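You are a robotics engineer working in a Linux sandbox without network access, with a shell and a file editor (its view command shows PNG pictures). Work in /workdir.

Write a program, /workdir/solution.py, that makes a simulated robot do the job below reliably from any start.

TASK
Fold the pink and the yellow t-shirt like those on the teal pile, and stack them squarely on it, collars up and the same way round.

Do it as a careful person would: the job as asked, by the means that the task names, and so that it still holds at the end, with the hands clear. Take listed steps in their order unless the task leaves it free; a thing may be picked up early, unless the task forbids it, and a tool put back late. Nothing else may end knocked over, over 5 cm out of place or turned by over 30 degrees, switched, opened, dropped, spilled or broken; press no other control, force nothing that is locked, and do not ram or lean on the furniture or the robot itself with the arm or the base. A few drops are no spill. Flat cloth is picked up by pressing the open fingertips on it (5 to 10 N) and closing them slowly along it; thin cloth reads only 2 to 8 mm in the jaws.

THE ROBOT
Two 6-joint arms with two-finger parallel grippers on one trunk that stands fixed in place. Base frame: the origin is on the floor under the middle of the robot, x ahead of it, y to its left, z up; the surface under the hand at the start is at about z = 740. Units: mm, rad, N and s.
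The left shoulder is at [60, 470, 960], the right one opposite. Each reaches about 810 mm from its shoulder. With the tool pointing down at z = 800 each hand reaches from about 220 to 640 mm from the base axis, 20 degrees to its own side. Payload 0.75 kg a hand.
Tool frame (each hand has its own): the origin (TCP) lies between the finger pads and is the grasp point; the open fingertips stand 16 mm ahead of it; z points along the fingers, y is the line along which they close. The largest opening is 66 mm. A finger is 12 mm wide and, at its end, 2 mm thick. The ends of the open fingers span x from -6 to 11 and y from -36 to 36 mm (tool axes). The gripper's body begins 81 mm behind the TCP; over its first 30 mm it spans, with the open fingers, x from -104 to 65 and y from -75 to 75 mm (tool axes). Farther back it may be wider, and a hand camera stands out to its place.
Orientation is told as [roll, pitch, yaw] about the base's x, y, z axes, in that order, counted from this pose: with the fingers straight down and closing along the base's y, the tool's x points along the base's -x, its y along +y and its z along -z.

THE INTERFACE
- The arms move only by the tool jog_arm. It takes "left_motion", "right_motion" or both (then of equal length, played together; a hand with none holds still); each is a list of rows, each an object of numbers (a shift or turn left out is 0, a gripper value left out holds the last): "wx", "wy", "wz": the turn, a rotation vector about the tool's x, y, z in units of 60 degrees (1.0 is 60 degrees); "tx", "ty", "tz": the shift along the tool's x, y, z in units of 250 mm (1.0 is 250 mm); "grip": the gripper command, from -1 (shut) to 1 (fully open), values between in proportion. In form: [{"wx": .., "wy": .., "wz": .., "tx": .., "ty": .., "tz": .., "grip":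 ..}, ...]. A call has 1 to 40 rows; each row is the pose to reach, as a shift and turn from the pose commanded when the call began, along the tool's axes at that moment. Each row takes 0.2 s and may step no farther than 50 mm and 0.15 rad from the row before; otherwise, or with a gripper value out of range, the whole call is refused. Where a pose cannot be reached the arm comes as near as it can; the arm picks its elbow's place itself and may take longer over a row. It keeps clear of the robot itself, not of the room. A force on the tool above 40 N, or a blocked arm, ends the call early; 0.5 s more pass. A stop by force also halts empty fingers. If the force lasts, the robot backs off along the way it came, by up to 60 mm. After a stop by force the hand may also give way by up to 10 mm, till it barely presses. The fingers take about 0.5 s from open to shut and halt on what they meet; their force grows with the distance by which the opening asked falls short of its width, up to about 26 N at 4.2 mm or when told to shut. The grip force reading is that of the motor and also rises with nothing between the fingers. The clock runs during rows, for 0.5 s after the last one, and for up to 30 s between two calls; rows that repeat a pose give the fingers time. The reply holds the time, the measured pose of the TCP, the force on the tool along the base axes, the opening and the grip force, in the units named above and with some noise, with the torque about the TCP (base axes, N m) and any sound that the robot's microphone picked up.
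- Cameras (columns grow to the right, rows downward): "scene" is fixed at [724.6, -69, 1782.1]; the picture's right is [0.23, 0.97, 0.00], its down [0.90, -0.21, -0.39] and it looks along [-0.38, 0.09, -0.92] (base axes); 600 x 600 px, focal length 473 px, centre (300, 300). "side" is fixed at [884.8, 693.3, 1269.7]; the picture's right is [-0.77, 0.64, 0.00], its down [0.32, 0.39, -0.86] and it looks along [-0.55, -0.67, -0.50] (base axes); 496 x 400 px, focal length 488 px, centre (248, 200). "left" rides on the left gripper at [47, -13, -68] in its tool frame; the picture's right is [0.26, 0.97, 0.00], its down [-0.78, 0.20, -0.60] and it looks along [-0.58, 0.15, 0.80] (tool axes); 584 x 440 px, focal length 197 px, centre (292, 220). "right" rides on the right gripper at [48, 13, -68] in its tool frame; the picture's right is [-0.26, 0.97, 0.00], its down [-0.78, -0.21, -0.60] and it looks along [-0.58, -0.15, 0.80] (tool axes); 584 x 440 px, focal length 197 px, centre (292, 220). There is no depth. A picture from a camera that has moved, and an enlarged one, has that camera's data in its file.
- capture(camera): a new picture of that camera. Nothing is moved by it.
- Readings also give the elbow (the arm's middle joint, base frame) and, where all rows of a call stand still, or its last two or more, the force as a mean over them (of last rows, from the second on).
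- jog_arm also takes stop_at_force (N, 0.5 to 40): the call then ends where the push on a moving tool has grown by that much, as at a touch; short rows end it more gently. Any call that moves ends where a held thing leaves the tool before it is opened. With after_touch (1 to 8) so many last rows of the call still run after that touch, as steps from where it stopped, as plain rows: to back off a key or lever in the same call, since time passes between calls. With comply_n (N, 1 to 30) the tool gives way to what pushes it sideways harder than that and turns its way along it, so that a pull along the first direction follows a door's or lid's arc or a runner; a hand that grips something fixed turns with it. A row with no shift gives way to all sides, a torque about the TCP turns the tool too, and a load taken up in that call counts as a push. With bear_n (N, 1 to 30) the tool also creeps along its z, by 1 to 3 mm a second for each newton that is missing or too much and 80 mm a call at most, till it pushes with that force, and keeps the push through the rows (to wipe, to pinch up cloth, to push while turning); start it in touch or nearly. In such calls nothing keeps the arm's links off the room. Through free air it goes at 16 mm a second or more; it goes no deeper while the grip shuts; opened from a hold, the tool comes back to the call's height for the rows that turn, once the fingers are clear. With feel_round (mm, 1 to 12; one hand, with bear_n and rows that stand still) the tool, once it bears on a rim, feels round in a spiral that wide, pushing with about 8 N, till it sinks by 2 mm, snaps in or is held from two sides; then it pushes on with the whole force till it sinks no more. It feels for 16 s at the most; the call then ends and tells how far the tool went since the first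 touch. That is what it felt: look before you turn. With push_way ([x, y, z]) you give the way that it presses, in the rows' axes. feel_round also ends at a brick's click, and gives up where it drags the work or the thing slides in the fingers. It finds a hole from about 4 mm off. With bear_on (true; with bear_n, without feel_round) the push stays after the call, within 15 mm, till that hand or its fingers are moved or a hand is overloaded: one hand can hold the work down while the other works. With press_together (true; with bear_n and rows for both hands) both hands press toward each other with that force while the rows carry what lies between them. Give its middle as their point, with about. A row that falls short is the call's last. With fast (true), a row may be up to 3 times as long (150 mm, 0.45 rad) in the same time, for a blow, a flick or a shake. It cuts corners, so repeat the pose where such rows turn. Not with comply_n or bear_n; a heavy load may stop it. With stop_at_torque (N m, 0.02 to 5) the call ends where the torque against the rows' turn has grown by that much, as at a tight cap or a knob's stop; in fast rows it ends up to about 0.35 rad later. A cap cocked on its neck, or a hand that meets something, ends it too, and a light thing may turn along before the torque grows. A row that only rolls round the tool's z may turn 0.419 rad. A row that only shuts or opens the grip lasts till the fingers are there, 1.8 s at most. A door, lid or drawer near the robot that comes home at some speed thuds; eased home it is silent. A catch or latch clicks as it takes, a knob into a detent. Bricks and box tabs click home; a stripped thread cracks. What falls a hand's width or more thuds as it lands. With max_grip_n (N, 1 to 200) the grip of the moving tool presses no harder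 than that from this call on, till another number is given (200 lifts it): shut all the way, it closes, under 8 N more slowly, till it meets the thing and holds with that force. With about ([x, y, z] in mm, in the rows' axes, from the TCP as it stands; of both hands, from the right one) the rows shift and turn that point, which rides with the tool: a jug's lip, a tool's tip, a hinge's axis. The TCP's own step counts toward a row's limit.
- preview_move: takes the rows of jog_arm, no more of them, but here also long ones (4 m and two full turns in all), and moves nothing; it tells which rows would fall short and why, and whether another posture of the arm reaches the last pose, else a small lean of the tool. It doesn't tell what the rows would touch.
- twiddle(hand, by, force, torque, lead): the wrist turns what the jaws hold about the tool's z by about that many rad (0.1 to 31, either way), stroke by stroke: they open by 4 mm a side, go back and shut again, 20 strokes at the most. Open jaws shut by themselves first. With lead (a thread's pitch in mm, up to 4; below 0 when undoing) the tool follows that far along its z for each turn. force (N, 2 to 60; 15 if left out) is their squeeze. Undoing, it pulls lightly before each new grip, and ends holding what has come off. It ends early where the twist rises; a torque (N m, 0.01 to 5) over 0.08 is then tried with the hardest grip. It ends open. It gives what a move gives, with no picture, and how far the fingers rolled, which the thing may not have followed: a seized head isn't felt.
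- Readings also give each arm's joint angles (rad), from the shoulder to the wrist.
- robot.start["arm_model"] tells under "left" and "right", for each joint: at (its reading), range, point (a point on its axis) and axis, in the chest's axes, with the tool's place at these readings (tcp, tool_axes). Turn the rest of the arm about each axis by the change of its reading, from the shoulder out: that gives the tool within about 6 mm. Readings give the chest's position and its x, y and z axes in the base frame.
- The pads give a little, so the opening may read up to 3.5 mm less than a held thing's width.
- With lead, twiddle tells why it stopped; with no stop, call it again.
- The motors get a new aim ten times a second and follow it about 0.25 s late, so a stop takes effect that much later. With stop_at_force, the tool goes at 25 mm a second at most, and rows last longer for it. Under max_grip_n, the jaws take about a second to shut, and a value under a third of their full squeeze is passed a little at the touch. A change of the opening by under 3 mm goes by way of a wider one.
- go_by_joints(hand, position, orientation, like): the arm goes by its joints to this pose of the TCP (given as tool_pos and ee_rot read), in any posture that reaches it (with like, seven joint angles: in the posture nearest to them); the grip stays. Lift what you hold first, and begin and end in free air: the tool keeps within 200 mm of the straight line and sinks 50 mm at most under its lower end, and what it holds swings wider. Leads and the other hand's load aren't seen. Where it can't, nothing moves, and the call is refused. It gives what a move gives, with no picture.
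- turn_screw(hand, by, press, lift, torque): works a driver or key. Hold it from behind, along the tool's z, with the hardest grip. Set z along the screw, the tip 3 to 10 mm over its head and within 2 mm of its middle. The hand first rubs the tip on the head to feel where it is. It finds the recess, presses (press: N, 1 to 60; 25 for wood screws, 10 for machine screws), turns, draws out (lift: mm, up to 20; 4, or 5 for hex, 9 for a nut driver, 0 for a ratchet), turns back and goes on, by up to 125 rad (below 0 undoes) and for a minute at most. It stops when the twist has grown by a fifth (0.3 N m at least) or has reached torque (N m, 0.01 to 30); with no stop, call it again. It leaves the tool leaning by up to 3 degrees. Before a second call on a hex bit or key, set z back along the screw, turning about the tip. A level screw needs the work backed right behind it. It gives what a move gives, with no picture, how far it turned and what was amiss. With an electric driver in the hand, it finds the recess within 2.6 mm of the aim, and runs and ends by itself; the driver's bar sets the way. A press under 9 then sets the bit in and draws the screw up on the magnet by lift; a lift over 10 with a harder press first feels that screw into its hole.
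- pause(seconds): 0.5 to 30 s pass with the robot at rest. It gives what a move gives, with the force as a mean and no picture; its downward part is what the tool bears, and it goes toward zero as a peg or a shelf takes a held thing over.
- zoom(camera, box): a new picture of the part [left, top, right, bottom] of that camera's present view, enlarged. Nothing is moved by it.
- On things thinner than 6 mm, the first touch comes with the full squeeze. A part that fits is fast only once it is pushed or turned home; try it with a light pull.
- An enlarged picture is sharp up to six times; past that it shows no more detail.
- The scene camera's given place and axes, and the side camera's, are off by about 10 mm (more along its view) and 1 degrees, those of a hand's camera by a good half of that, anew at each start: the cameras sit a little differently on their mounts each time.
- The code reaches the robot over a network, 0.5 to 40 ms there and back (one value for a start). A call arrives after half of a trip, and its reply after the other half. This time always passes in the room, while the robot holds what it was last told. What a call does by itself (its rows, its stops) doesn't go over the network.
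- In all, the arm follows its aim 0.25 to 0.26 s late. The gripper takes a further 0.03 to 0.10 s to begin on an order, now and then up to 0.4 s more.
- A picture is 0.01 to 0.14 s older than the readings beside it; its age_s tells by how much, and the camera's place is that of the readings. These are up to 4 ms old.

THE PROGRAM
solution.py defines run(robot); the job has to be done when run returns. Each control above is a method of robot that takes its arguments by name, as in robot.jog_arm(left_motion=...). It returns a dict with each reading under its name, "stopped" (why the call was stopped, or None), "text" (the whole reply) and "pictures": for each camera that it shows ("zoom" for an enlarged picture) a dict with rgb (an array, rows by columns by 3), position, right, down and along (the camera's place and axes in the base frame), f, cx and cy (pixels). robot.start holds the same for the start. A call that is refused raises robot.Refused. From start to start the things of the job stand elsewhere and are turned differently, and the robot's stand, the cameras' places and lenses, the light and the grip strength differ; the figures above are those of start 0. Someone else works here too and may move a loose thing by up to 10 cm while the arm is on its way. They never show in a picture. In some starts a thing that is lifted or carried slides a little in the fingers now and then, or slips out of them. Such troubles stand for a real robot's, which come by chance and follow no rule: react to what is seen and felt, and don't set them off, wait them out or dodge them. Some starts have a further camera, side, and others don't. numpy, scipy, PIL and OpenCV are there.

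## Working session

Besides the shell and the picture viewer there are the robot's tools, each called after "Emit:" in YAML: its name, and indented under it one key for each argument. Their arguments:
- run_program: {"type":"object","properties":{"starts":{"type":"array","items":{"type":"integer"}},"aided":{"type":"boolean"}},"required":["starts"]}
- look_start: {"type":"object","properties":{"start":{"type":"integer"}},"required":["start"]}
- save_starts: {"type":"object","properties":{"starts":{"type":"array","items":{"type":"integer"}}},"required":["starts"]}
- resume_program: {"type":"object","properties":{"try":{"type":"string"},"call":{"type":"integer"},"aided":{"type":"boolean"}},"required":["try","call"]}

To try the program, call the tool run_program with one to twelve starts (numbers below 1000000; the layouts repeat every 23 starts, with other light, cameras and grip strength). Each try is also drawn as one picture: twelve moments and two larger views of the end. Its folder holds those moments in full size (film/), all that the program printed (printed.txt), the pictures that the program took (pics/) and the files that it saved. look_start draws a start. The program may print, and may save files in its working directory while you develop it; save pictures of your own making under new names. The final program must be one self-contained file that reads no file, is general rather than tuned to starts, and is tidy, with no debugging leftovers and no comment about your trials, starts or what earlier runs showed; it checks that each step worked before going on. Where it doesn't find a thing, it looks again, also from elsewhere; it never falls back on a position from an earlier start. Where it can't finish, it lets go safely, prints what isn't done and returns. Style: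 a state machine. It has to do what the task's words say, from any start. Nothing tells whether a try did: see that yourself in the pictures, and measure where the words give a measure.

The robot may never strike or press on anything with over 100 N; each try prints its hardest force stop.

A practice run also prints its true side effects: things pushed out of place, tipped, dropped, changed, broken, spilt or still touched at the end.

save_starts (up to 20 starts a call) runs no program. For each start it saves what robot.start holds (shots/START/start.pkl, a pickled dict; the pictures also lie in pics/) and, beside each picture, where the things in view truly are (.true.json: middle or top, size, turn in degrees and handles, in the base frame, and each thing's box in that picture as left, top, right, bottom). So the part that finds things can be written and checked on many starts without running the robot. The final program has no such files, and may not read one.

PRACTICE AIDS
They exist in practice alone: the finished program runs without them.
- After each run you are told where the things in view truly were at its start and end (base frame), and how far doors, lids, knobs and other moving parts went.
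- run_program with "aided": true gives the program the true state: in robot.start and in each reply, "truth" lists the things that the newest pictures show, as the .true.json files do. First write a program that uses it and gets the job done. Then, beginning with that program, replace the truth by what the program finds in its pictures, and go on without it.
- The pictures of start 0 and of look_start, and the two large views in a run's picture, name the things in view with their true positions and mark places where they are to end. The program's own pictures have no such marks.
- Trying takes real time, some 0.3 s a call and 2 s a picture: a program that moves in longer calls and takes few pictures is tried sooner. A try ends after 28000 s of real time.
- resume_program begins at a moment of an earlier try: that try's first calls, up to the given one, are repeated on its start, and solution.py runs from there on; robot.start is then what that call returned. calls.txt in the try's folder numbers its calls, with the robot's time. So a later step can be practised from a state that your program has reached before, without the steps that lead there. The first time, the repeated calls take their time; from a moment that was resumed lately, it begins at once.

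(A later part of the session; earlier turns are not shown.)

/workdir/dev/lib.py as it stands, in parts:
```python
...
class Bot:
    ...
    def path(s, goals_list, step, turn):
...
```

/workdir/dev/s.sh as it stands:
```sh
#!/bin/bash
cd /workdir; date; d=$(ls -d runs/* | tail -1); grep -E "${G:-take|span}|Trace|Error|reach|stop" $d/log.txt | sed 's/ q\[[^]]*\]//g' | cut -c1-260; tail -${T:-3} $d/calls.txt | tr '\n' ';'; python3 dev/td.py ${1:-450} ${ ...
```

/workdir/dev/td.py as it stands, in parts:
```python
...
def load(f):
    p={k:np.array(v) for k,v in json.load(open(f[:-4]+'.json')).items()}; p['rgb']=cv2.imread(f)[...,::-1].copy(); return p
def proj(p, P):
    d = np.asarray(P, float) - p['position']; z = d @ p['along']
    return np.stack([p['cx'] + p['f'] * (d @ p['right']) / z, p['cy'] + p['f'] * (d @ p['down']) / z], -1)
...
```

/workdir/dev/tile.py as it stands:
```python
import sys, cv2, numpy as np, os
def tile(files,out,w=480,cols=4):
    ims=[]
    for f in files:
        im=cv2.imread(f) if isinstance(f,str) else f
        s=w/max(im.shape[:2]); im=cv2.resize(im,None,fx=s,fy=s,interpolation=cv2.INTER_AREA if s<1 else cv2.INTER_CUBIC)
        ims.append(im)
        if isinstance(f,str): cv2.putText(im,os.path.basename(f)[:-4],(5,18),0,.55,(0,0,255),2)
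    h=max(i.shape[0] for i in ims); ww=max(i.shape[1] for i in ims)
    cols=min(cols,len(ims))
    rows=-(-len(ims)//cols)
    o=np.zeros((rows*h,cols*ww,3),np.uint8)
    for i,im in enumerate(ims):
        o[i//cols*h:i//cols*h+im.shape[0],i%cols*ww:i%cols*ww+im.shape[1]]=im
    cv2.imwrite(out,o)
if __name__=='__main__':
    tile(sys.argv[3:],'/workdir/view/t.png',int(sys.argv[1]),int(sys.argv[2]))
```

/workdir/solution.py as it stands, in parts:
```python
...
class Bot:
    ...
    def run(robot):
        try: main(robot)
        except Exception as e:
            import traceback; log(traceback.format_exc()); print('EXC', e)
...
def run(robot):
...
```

```bash
cd /workdir; Z=790 SIZE=400 dev/s.sh 360 5
```

```text
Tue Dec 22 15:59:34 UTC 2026
[9|152.8] take(9) r:[ 439.8 -205.   809.3] e[ 8.8  5.9 25.2] a3.1 F[-13.2  -7.3  28.7] w66.2  
[30|156.0] take(13) r:[ 714.2 -423.8  809.5] e[ 6.2 35.1 25.4] a3.8 F[-12.9   5.2  15. ] w64.4  
span [([709.0, -413.0, 750.0], 1.0), ([695.0, -416.0, 771.0], 4.0)]
101 158.5 s zoom;102 158.5 s capture;103 158.6 s zoom;
```

View /workdir/view/t.png

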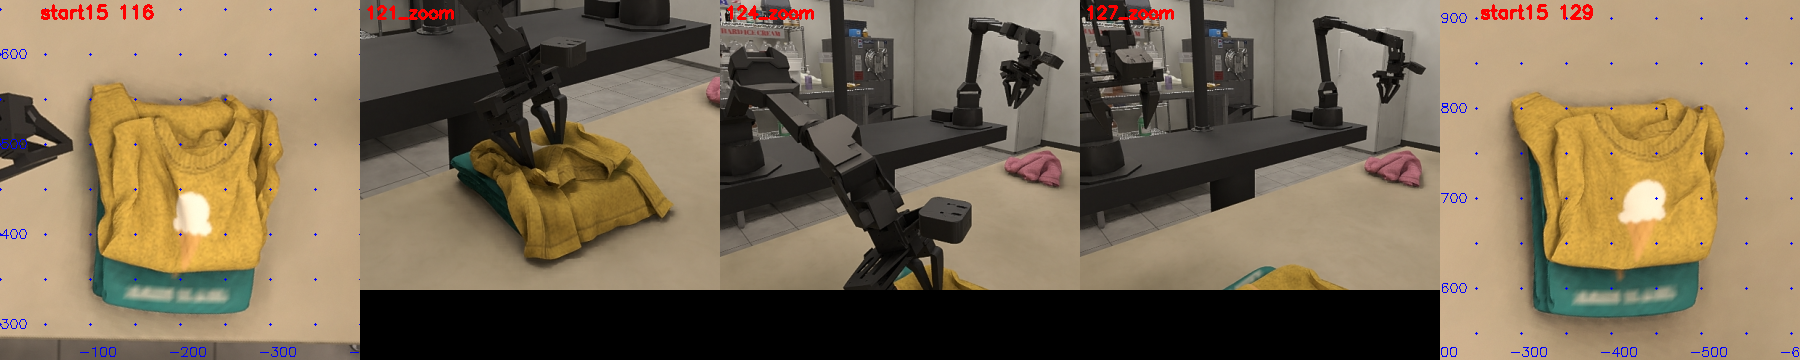

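```bash
cd /workdir; ls runs | head -50 | tr '\n' ' '; cat dev/grid.py; for r in 012_start15 019_start15; do echo "=== $r"; d=$(ls -d runs/$r*); python3 - $d/solution.py <<'E'
import sys
s=open(sys.argv[1]).read(); i=max(s.rfind('def run('),0); j=s.rfind('def main(')
print(s[min(i,j) if j>0 else i:])
E
done
```

```text
003_start0 004_start0 005_start0 006_start15 006_start2 006_start7 007_start1 007_start15 007_start17 007_start2 007_start5 007_start7 008_start2 009_start2 010_start2 011_start2 012_start11 012_start13 012_start14 012_start15 012_start16 012_start17 012_start2 012_start29 012_start31 012_start5 012_start6 012_start8 013_start15 014_start15 015_start15 016_start15 017_start15 018_start15 019_start15 020_start15 021_start15 022_start15 023_start15 024_start15 025_start15 026_start15 027_start15 028_start15 029_start15 030_start15 031_start15 032_start15 033_start15 034_start15 import sys,glob,os,numpy as np
sys.path.insert(0,'/workdir/dev')
from td import *
w,n,per=int(sys.argv[1]),int(sys.argv[2]),int(sys.argv[3]); ims=[]; k0=int(os.environ.get('K0',0))
for d in sys.argv[4:]:
    fs=[f for f in sorted(glob.glob(d+'/pics/*zoom.png')) if load(f)['position'][2]>1600][k0:][:n]
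    ims+=[td(f,600,745,1.2) for f in fs]+[np.zeros((w,w,3),np.uint8)]*(n-len(fs))
tile(ims,'/workdir/view/t.png',w,n*per)
=== 012_start15
def run(robot):
    try: main(robot)
    except Exception as e:
        import traceback; log(traceback.format_exc())
def pair(b,A,B,L,xend,op=.2):
    if A[1]<B[1]: A,B=B,A
    grasp(b,{'left':(A,),'right':(B,)},op)
    w=stretch(b,560,1100); lay(b,w,L,xend)
def main(robot):
    b=Bot(robot); b.tone=table_tone(b.cams['scene']); t=b.tr('pink'); x0=t['centre'][0]
    edge=b.tr('yellow')['centre'][0]-120
    name,h,o,sg=(('pink','left','right',1),('yellow','right','left',-1))[int(x0)%2]
    t=b.tr(name)
    g=grasp(b,{h:(V(*t['own_corners'][3]),)},.7)
    p,R=g[h]
    b.go({h:(p+V(0,0,200),R),o:PARK[o]},at(h,480,sg*300,1270),at(h,480,-sg*60,1260),{'n':4},{**at(h,490,0,1180),'step':50},{**at(h,500,sg*380,790),'step':60},at(h,500,sg*420,780),tag='lay')
    O,t=look(b,name)
    q=O[np.argmax(np.linalg.norm(O-b.cmd[h][0][:2],axis=1))]
    grasp(b,{o:(tip_in(O,q),)})
    w=stretch(b,560,1100); lay(b,w,360,edge+50)
    O,t=look(b,name)
    C=[V(*c[:2]) for c in t['own_corners']]
    pts=[]
    for c in C[:2]:
        d=unit(c-O.mean(0)); near=O[np.linalg.norm(O-c,axis=1)<40]
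        pts.append(tip_in(O,near[np.argmax(near@d)],18) if len(near) else c)
    pair(b,*pts,440,edge+20)
    O,t=look(b,name)
    C=[V(*c[:2]) for c in t['own_corners']]; N=V(*t['neck'][:2]); u=unit(C[0]-C[1]); v=unit(N-(C[0]+C[1])/2)
    pts=[]
    for s in (-1,1):
        near=O[np.abs((O-(C[0]+C[1])/2)@u-s*100)<6]
        pts.append(near[np.argmax(near@v)]-v*14)
    pair(b,*pts,400,edge+70,0.)
    O,t=look(b,name)

=== 019_start15
def run(robot):
    b=Bot(robot); b.tone=table_tone(b.cap('scene')); name='yellow'
    take(b,{'left':(V(330,-128),),'right':(V(580,-200),)})
    d=290
    for i in range(5):
        u=V(0,-.97,.24)
        c=V(520,20,1130)
        b.go(two(c-u*d/2,c+u*d/2),{'n':2},tag='stretch')
        m=np.linalg.norm(b.meas('left')[0]-b.meas('right')[0])
        if d-m>20: break
        d=m+50
    log('span',m)
    b.zoom_at('side',V(520,20,950),750)
    a=460; yl=170; yr=yl-m*.96
    b.go(two((a+215,yl,TZ+430),(a+265,yr,TZ+510)),{'n':3},two((a+185,yl,TZ+385),(a+225,yr,TZ+465)),two((a+135,yl,TZ+300),(a+135,yr,TZ+380),step=55),two((a-110,yl,TZ+55),(a-110,yr,TZ+135),step=55),two((a-148,yl,TZ+24),(a-228,yr,TZ+45),step=45),tag='lay')
    look(b,name)
```

```bash
cd /workdir; python3 dev/grid.py 240 4 2 runs/012_start*; for d in runs/012_start*; do echo $d $(grep -c stretch $d/log.txt) $(tail -1 $d/calls.txt); done | tr '\n' ';'
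```

```text
runs/012_start11 8 22 51.1 s zoom;runs/012_start13 8 27 66.5 s zoom;runs/012_start14 7 21 51.2 s zoom;runs/012_start15 7 26 66.2 s zoom;runs/012_start16 15 35 70.9 s zoom;runs/012_start17 6 24 68.3 s capture;runs/012_start2 0 4 15.4 s zoom;runs/012_start29 6 25 57.7 s zoom;runs/012_start31 8 23 49.6 s zoom;runs/012_start5 7 21 50.5 s zoom;runs/012_start6 11 30 63.7 s zoom;runs/012_start8 0 4 16.2 s zoom;
```

View /workdir/view/t.png

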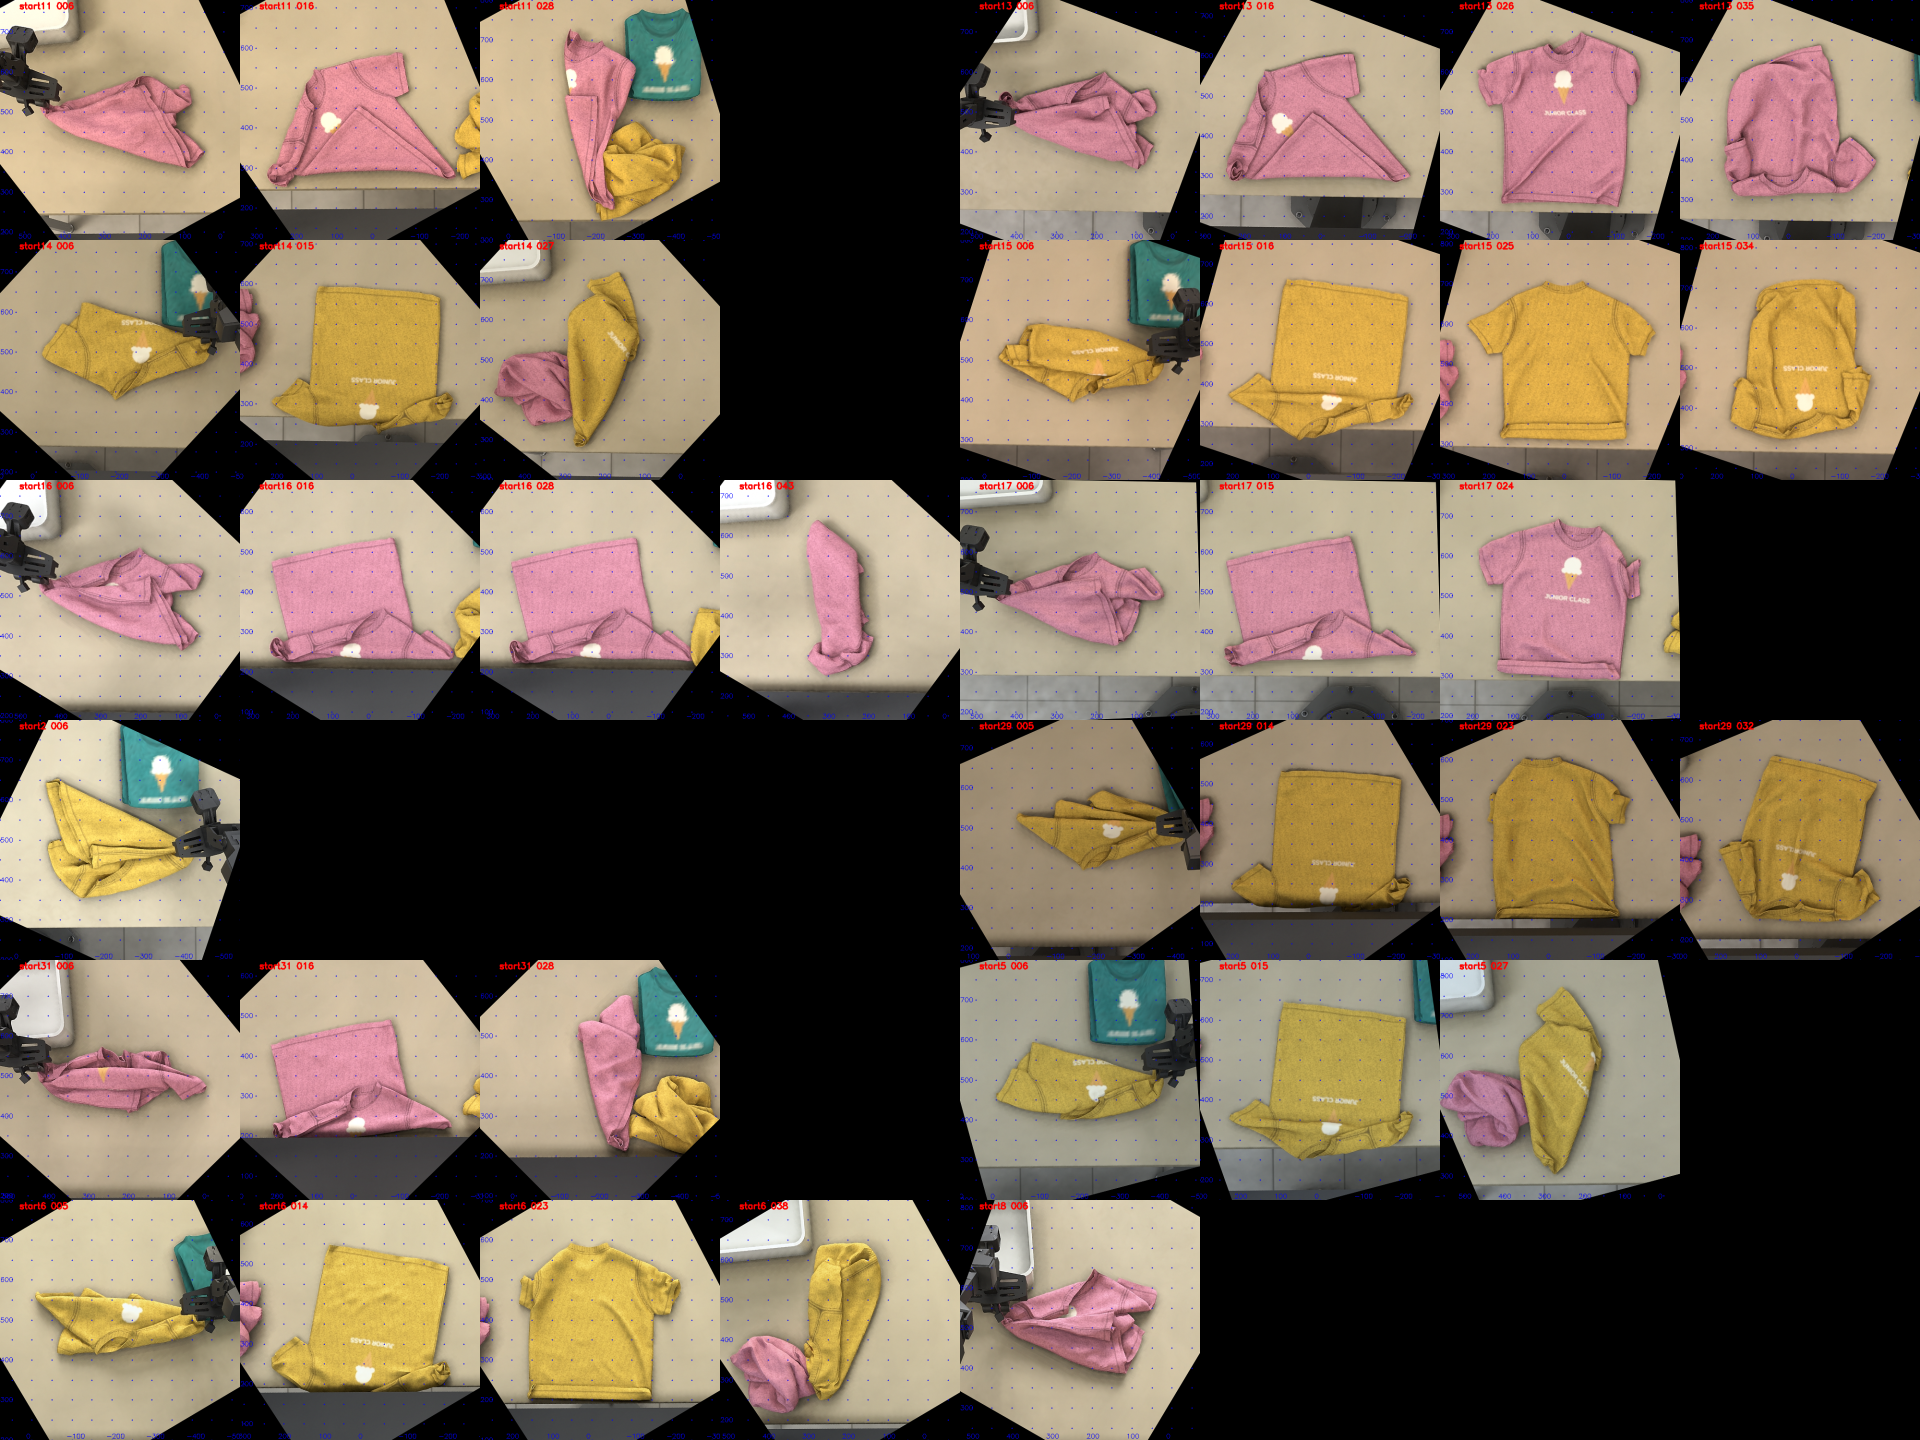

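```bash
cd /workdir; grep span runs/025*/log.txt; cat > dev/cov.py <<'E'
import sys,pickle,json,glob,numpy as np,cv2
sys.path.insert(0,'dev')
from td import proj
from tile import tile
ims=[]
for s in [22,8,6,10,16,13,11,14,2,5,17,15,21,1,19,12,0,9,7,18,4,20,3]:
    st=pickle.load(open(f'shots/{s}/start.pkl','rb')); p={k:np.array(v) for k,v in st['pictures']['scene'].items()}
    X,Y=np.meshgrid(np.arange(1000,100,-4),np.arange(800,-800,-4),indexing='ij')
    uv=proj(p,np.stack([X,Y,X*0+740],-1)).astype(np.float32)
    im=cv2.remap(p['rgb'],uv[...,0],uv[...,1],cv2.INTER_LINEAR)[...,::-1].copy()
    for x in range(200,1000,200):
        for y in range(-600,700,200): cv2.circle(im,((800-y)//4,(1000-x)//4),1,(255,0,0),-1)
    cv2.putText(im,f"{s} {p['position'].round().astype(int)}",(4,14),0,.45,(0,0,255),1); ims.append(im)
ims.append(ims[0]*0)
cv2.imwrite('view/t.png',np.vstack([np.hstack(ims[i:i+4]) for i in range(0,24,4)]))
print(st['arm_model']['left'])
print(json.load(open(glob.glob('shots/8/pics/*scene.true.json')[0])))
E
python3 dev/cov.py
```

```text
span -72.24985175392555
{'at': [0.70825, 0.13806, 0.0, 1.46346, 0.0007, 1.56085, 0.70441], 'range': [[-3.05433, 3.05433], [-1.81514, 1.22173], [0.0, 0.0], [0.03491, 3.10669], [-3.05433, 3.05433], [-1.8326, 2.19911], [-3.05433, 3.05433]], 'point': [[60.0, 470.0, -48.0], [60.0, 470.0, 0.0], [60.0, 470.0, 0.0], [136.1, 404.8, 289.0], [288.0, 274.8, 282.8], [363.9, 209.7, 279.8], [362.2, 211.1, 175.0]], 'axis': [[0.0, 0.0, -1.0], [0.6505, 0.7595, 0.0], [0.0, 0.0, 0.0], [0.6505, 0.7595, 0.0], [-0.7591, 0.6502, 0.0307], [0.6505, 0.7595, -0.0008], [0.0162, -0.0129, 0.9998]], 'slides': [False, False, False, False, False, False, False], 'tcp': [360.7, 212.3, 80.1], 'tool_axes': [[-0.9999, 0.0028, 0.0155], [0.003, 0.9999, 0.0128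], [-0.0154, 0.0129, -0.9998]]}
{'time_s': 0.0, 'things': [{'name': 'pink t-shirt', 'centre': [318.0, 405.0, 766.0], 'corners': [[218.0, 465.0, 745.0], [239.0, 342.0, 771.0], [395.0, 293.0, 747.0], [376.0, 504.0, 748.0]], 'top_z': 813.0, 'own_corners': [[334.0, 395.0, 741.0], [314.0, 458.0, 741.0], [301.0, 498.0, 745.0], [366.0, 318.0, 741.0]], 'lies_open': 0.24, 'neck': [344.0, 517.0, 741.0], 'box': [70, 322, 195, 449]}, {'name': 'yellow t-shirt', 'centre': [283.0, -391.0, 766.0], 'corners': [[198.0, -468.0, 748.0], [361.0, -479.0, 745.0], [377.0, -356.0, 771.0], [245.0, -262.0, 747.0]], 'top_z': 813.0, 'own_corners': [[271.0, -377.0, 741.0], [271.0, -444.0, 741.0], [271.0, -486.0, 745.0], [264.0, -294.0, 741.0]], 'lies_open': 0.24, 'neck': [224.0, -490.0, 741.0], 'box': [448, 181, 559, 260]}, {'name': 'laundry basket', 'centre': [670.0, 550.0, 775.0], 'size': [390.0, 230.0, 70.0], 'yaw': -85.0, 'tilt': 0, 'foot_top_z': [740.0, 810.0], 'box': [0, 167, 114, 295]}]}
```

View /workdir/view/t.png

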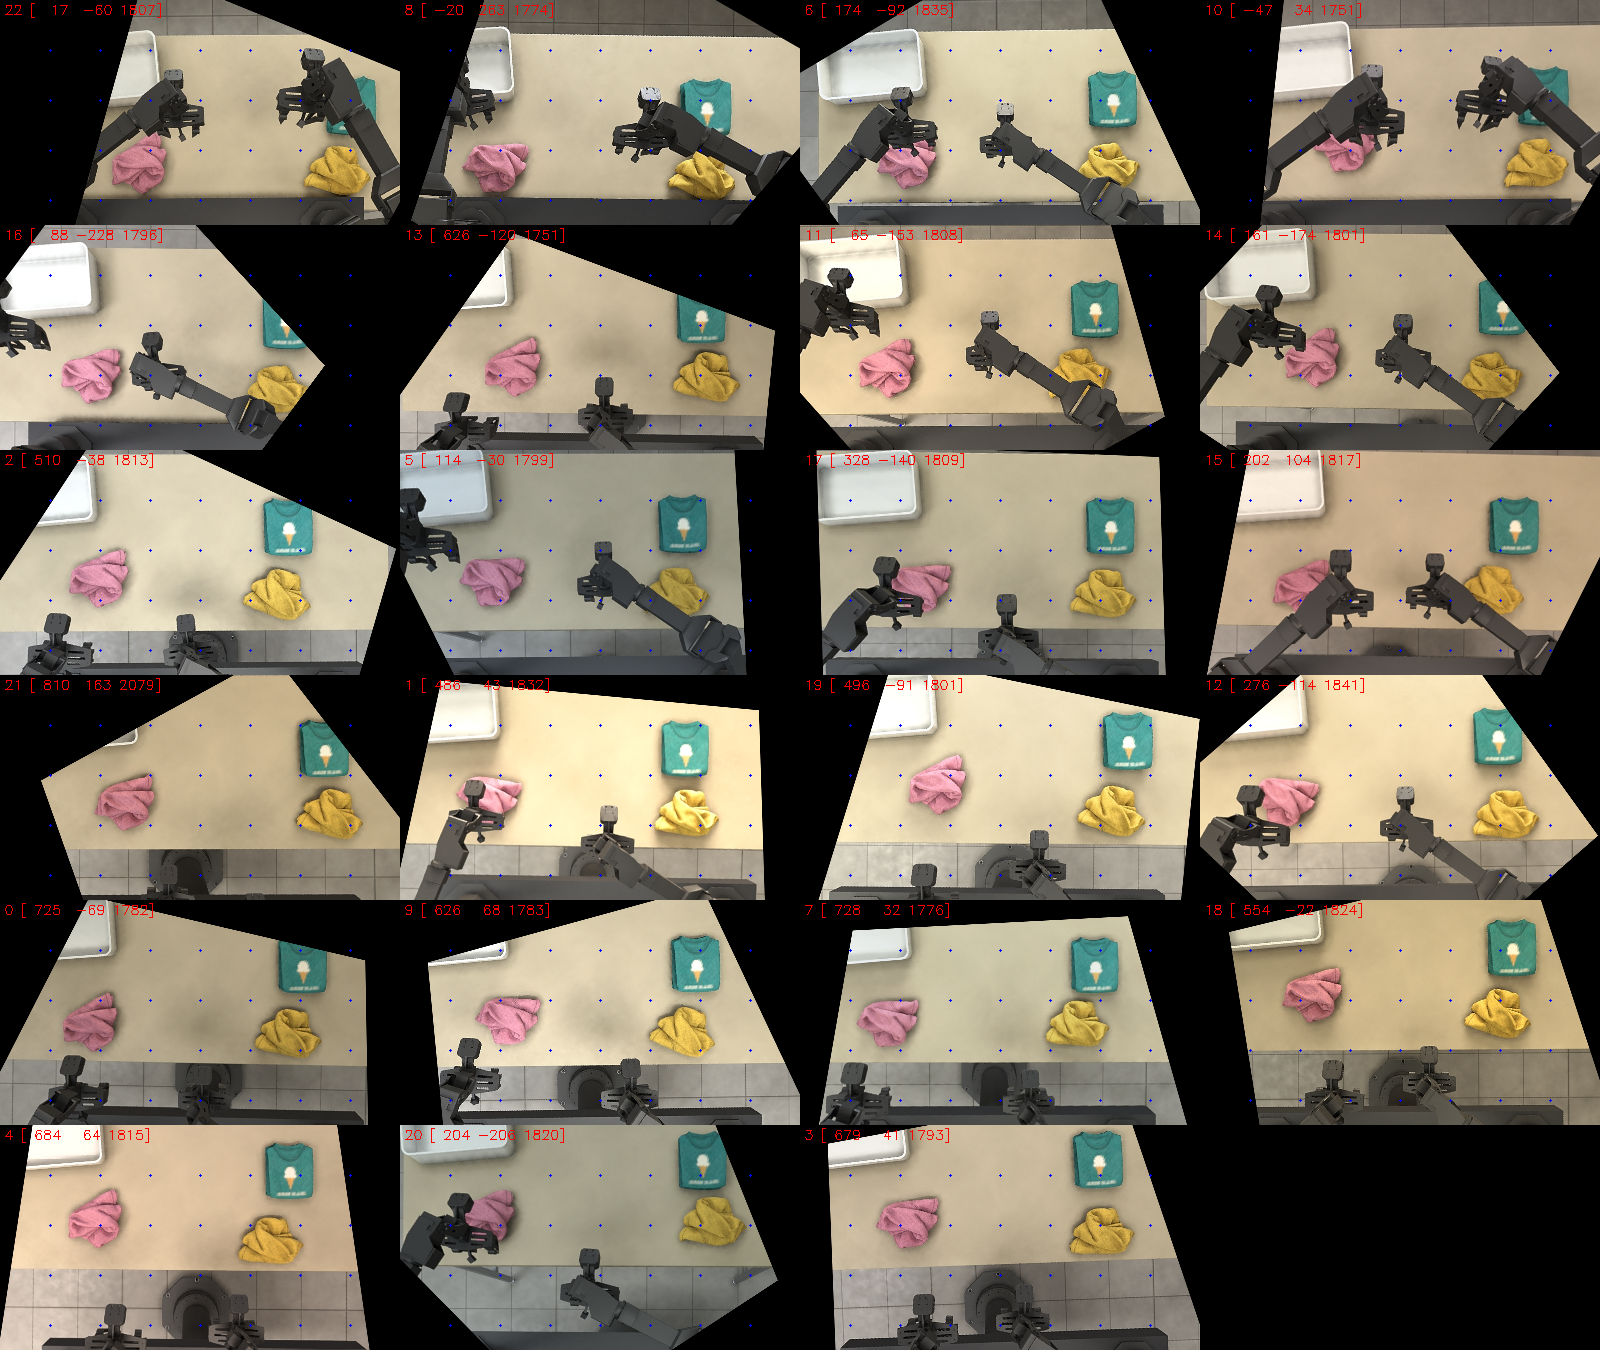

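```bash
cd /workdir; for r in 022 024; do echo "=== $r"; d=$(ls -d runs/$r*); awk '/^@guard/{p=1} p' $d/solution.py | tail -20; grep -E "fit" $d/log.txt | cut -c1-250 | head -5; done; python3 dev/td.py 330 6 $(ls runs/019*/pics/*zoom.png | tail -1)  $(ls runs/022*/pics/*zoom.png | tail -4|head -2) $(ls runs/024*/pics/*zoom.png | tail -3); cat runs/050*/calls.txt | tail -3; python3 -c "
import pickle;s=pickle.load(open('shots/8/start.pkl','rb'));print({k:type(v) for k,v in s.items()}); print({k:(type(v)) for k,v in s['pictures']['scene'].items()})"
```

```text
=== 022
@guard
def run(robot):
    b=Bot(robot); b.tone=table_tone(b.cap('scene')); name='yellow'
    S=look2(b,name)
    relay(b,S,(142,414),(125,52),320,365)
    S=look2(b,name)
    relay(b,S,(95,418),(95,36),350,335)
    S=look2(b,name); sg=np.sign((S(1,0)-S(0,0))[0])
    A={'left':S(sg*140,412),'right':S(sg*205,115)}; B={h:mirror(A[h],S,sg*95) for h in HANDS}
    take(b,{h:(A[h],) for h in HANDS})
    b.go(*arc(A,B,{h:.42*np.linalg.norm(A[h]-B[h]) for h in HANDS},zend=16),tag='fold')
    drop(b,HANDS,park=True); look(b,name)
fit [415.4  -7.3] 285.5 0.61
fit [434.2 -49.7] 262.3 0.67
fit [427.1 -24.8] 272.3 0.64
=== 024
@guard
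def run(robot):
    b=Bot(robot); b.tone=table_tone(b.cap('scene')); name='yellow'
    S=look2(b,name); sg=np.sign((S(1,0)-S(0,0))[0])
    A={'left':S(sg*140,412),'right':V(618,-160)}; B={h:mirror(A[h],S,sg*100) for h in HANDS}
    take(b,{h:(A[h],) for h in HANDS})
    b.go(*arc(A,B,{h:.4*np.linalg.norm(A[h]-B[h]) for h in HANDS},zend=12),tag='fold')
    drop(b,HANDS,park=True); O,t=look(b,name)
    u=unit(S(0,1)-S(0,0)); s=(O-S(0,0))@u; mid=np.abs((O-S(0,0))@unit(S(1,0)-S(0,0)))<15
    A=S(0,s[mid].max()-8); B=S(0,s.min()+25); h='left'
    take(b,{h:(A,90)},snap=True)
    b.go({h:spot(h,A+u*90,90,TZ+15),'step':40},*arc({h:A+u*90},{h:B+u*90},{h:170},yaw={h:90},zend=20)[:4],tag='fold')
    b.zoom_at('side',V(440,0,850),500)
    b.go(*arc({h:A+u*90},{h:B+u*90},{h:170},yaw={h:90},zend=20)[4:],tag='fold')
    drop(b,[h],park=True); look(b,name)
fit [437.5 -55.7] 271.1 0.54
101 158.5 s zoom
102 158.5 s capture
103 158.6 s zoom
{'stopped': <class 'NoneType'>, 'text': <class 'str'>, 't': <class 'float'>, 'left_tool_pos': <class 'list'>, 'left_ee_rot': <class 'list'>, 'left_contact_force': <class 'list'>, 'left_ft_torque': <class 'list'>, 'left_gripper_width': <class 'float'>, 'left_finger_force': <class 'float'>, 'left_joint angles': <class 'list'>, 'left_elbow': <class 'list'>, 'right_tool_pos': <class 'list'>, 'right_ee_rot': <class 'list'>, 'right_contact_force': <class 'list'>, 'right_ft_torque': <class 'list'>, 'right_gripper_width': <class 'float'>, 'right_finger_force': <class 'float'>, 'right_joint angles': <class 'list'>, 'right_elbow': <class 'list'>, 'chest position': <class 'list'>, 'chest axes': <class 'list'>, 'pictures': <class 'dict'>, 'arm_model': <class 'dict'>}
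{'position': <class 'numpy.ndarray'>, 'right': <class 'numpy.ndarray'>, 'down': <class 'numpy.ndarray'>, 'along': <class 'numpy.ndarray'>, 'f': <class 'float'>, 'cx': <class 'float'>, 'cy': <class 'float'>, 'age_s': <class 'float'>, 'rgb': <class 'numpy.ndarray'>}
```

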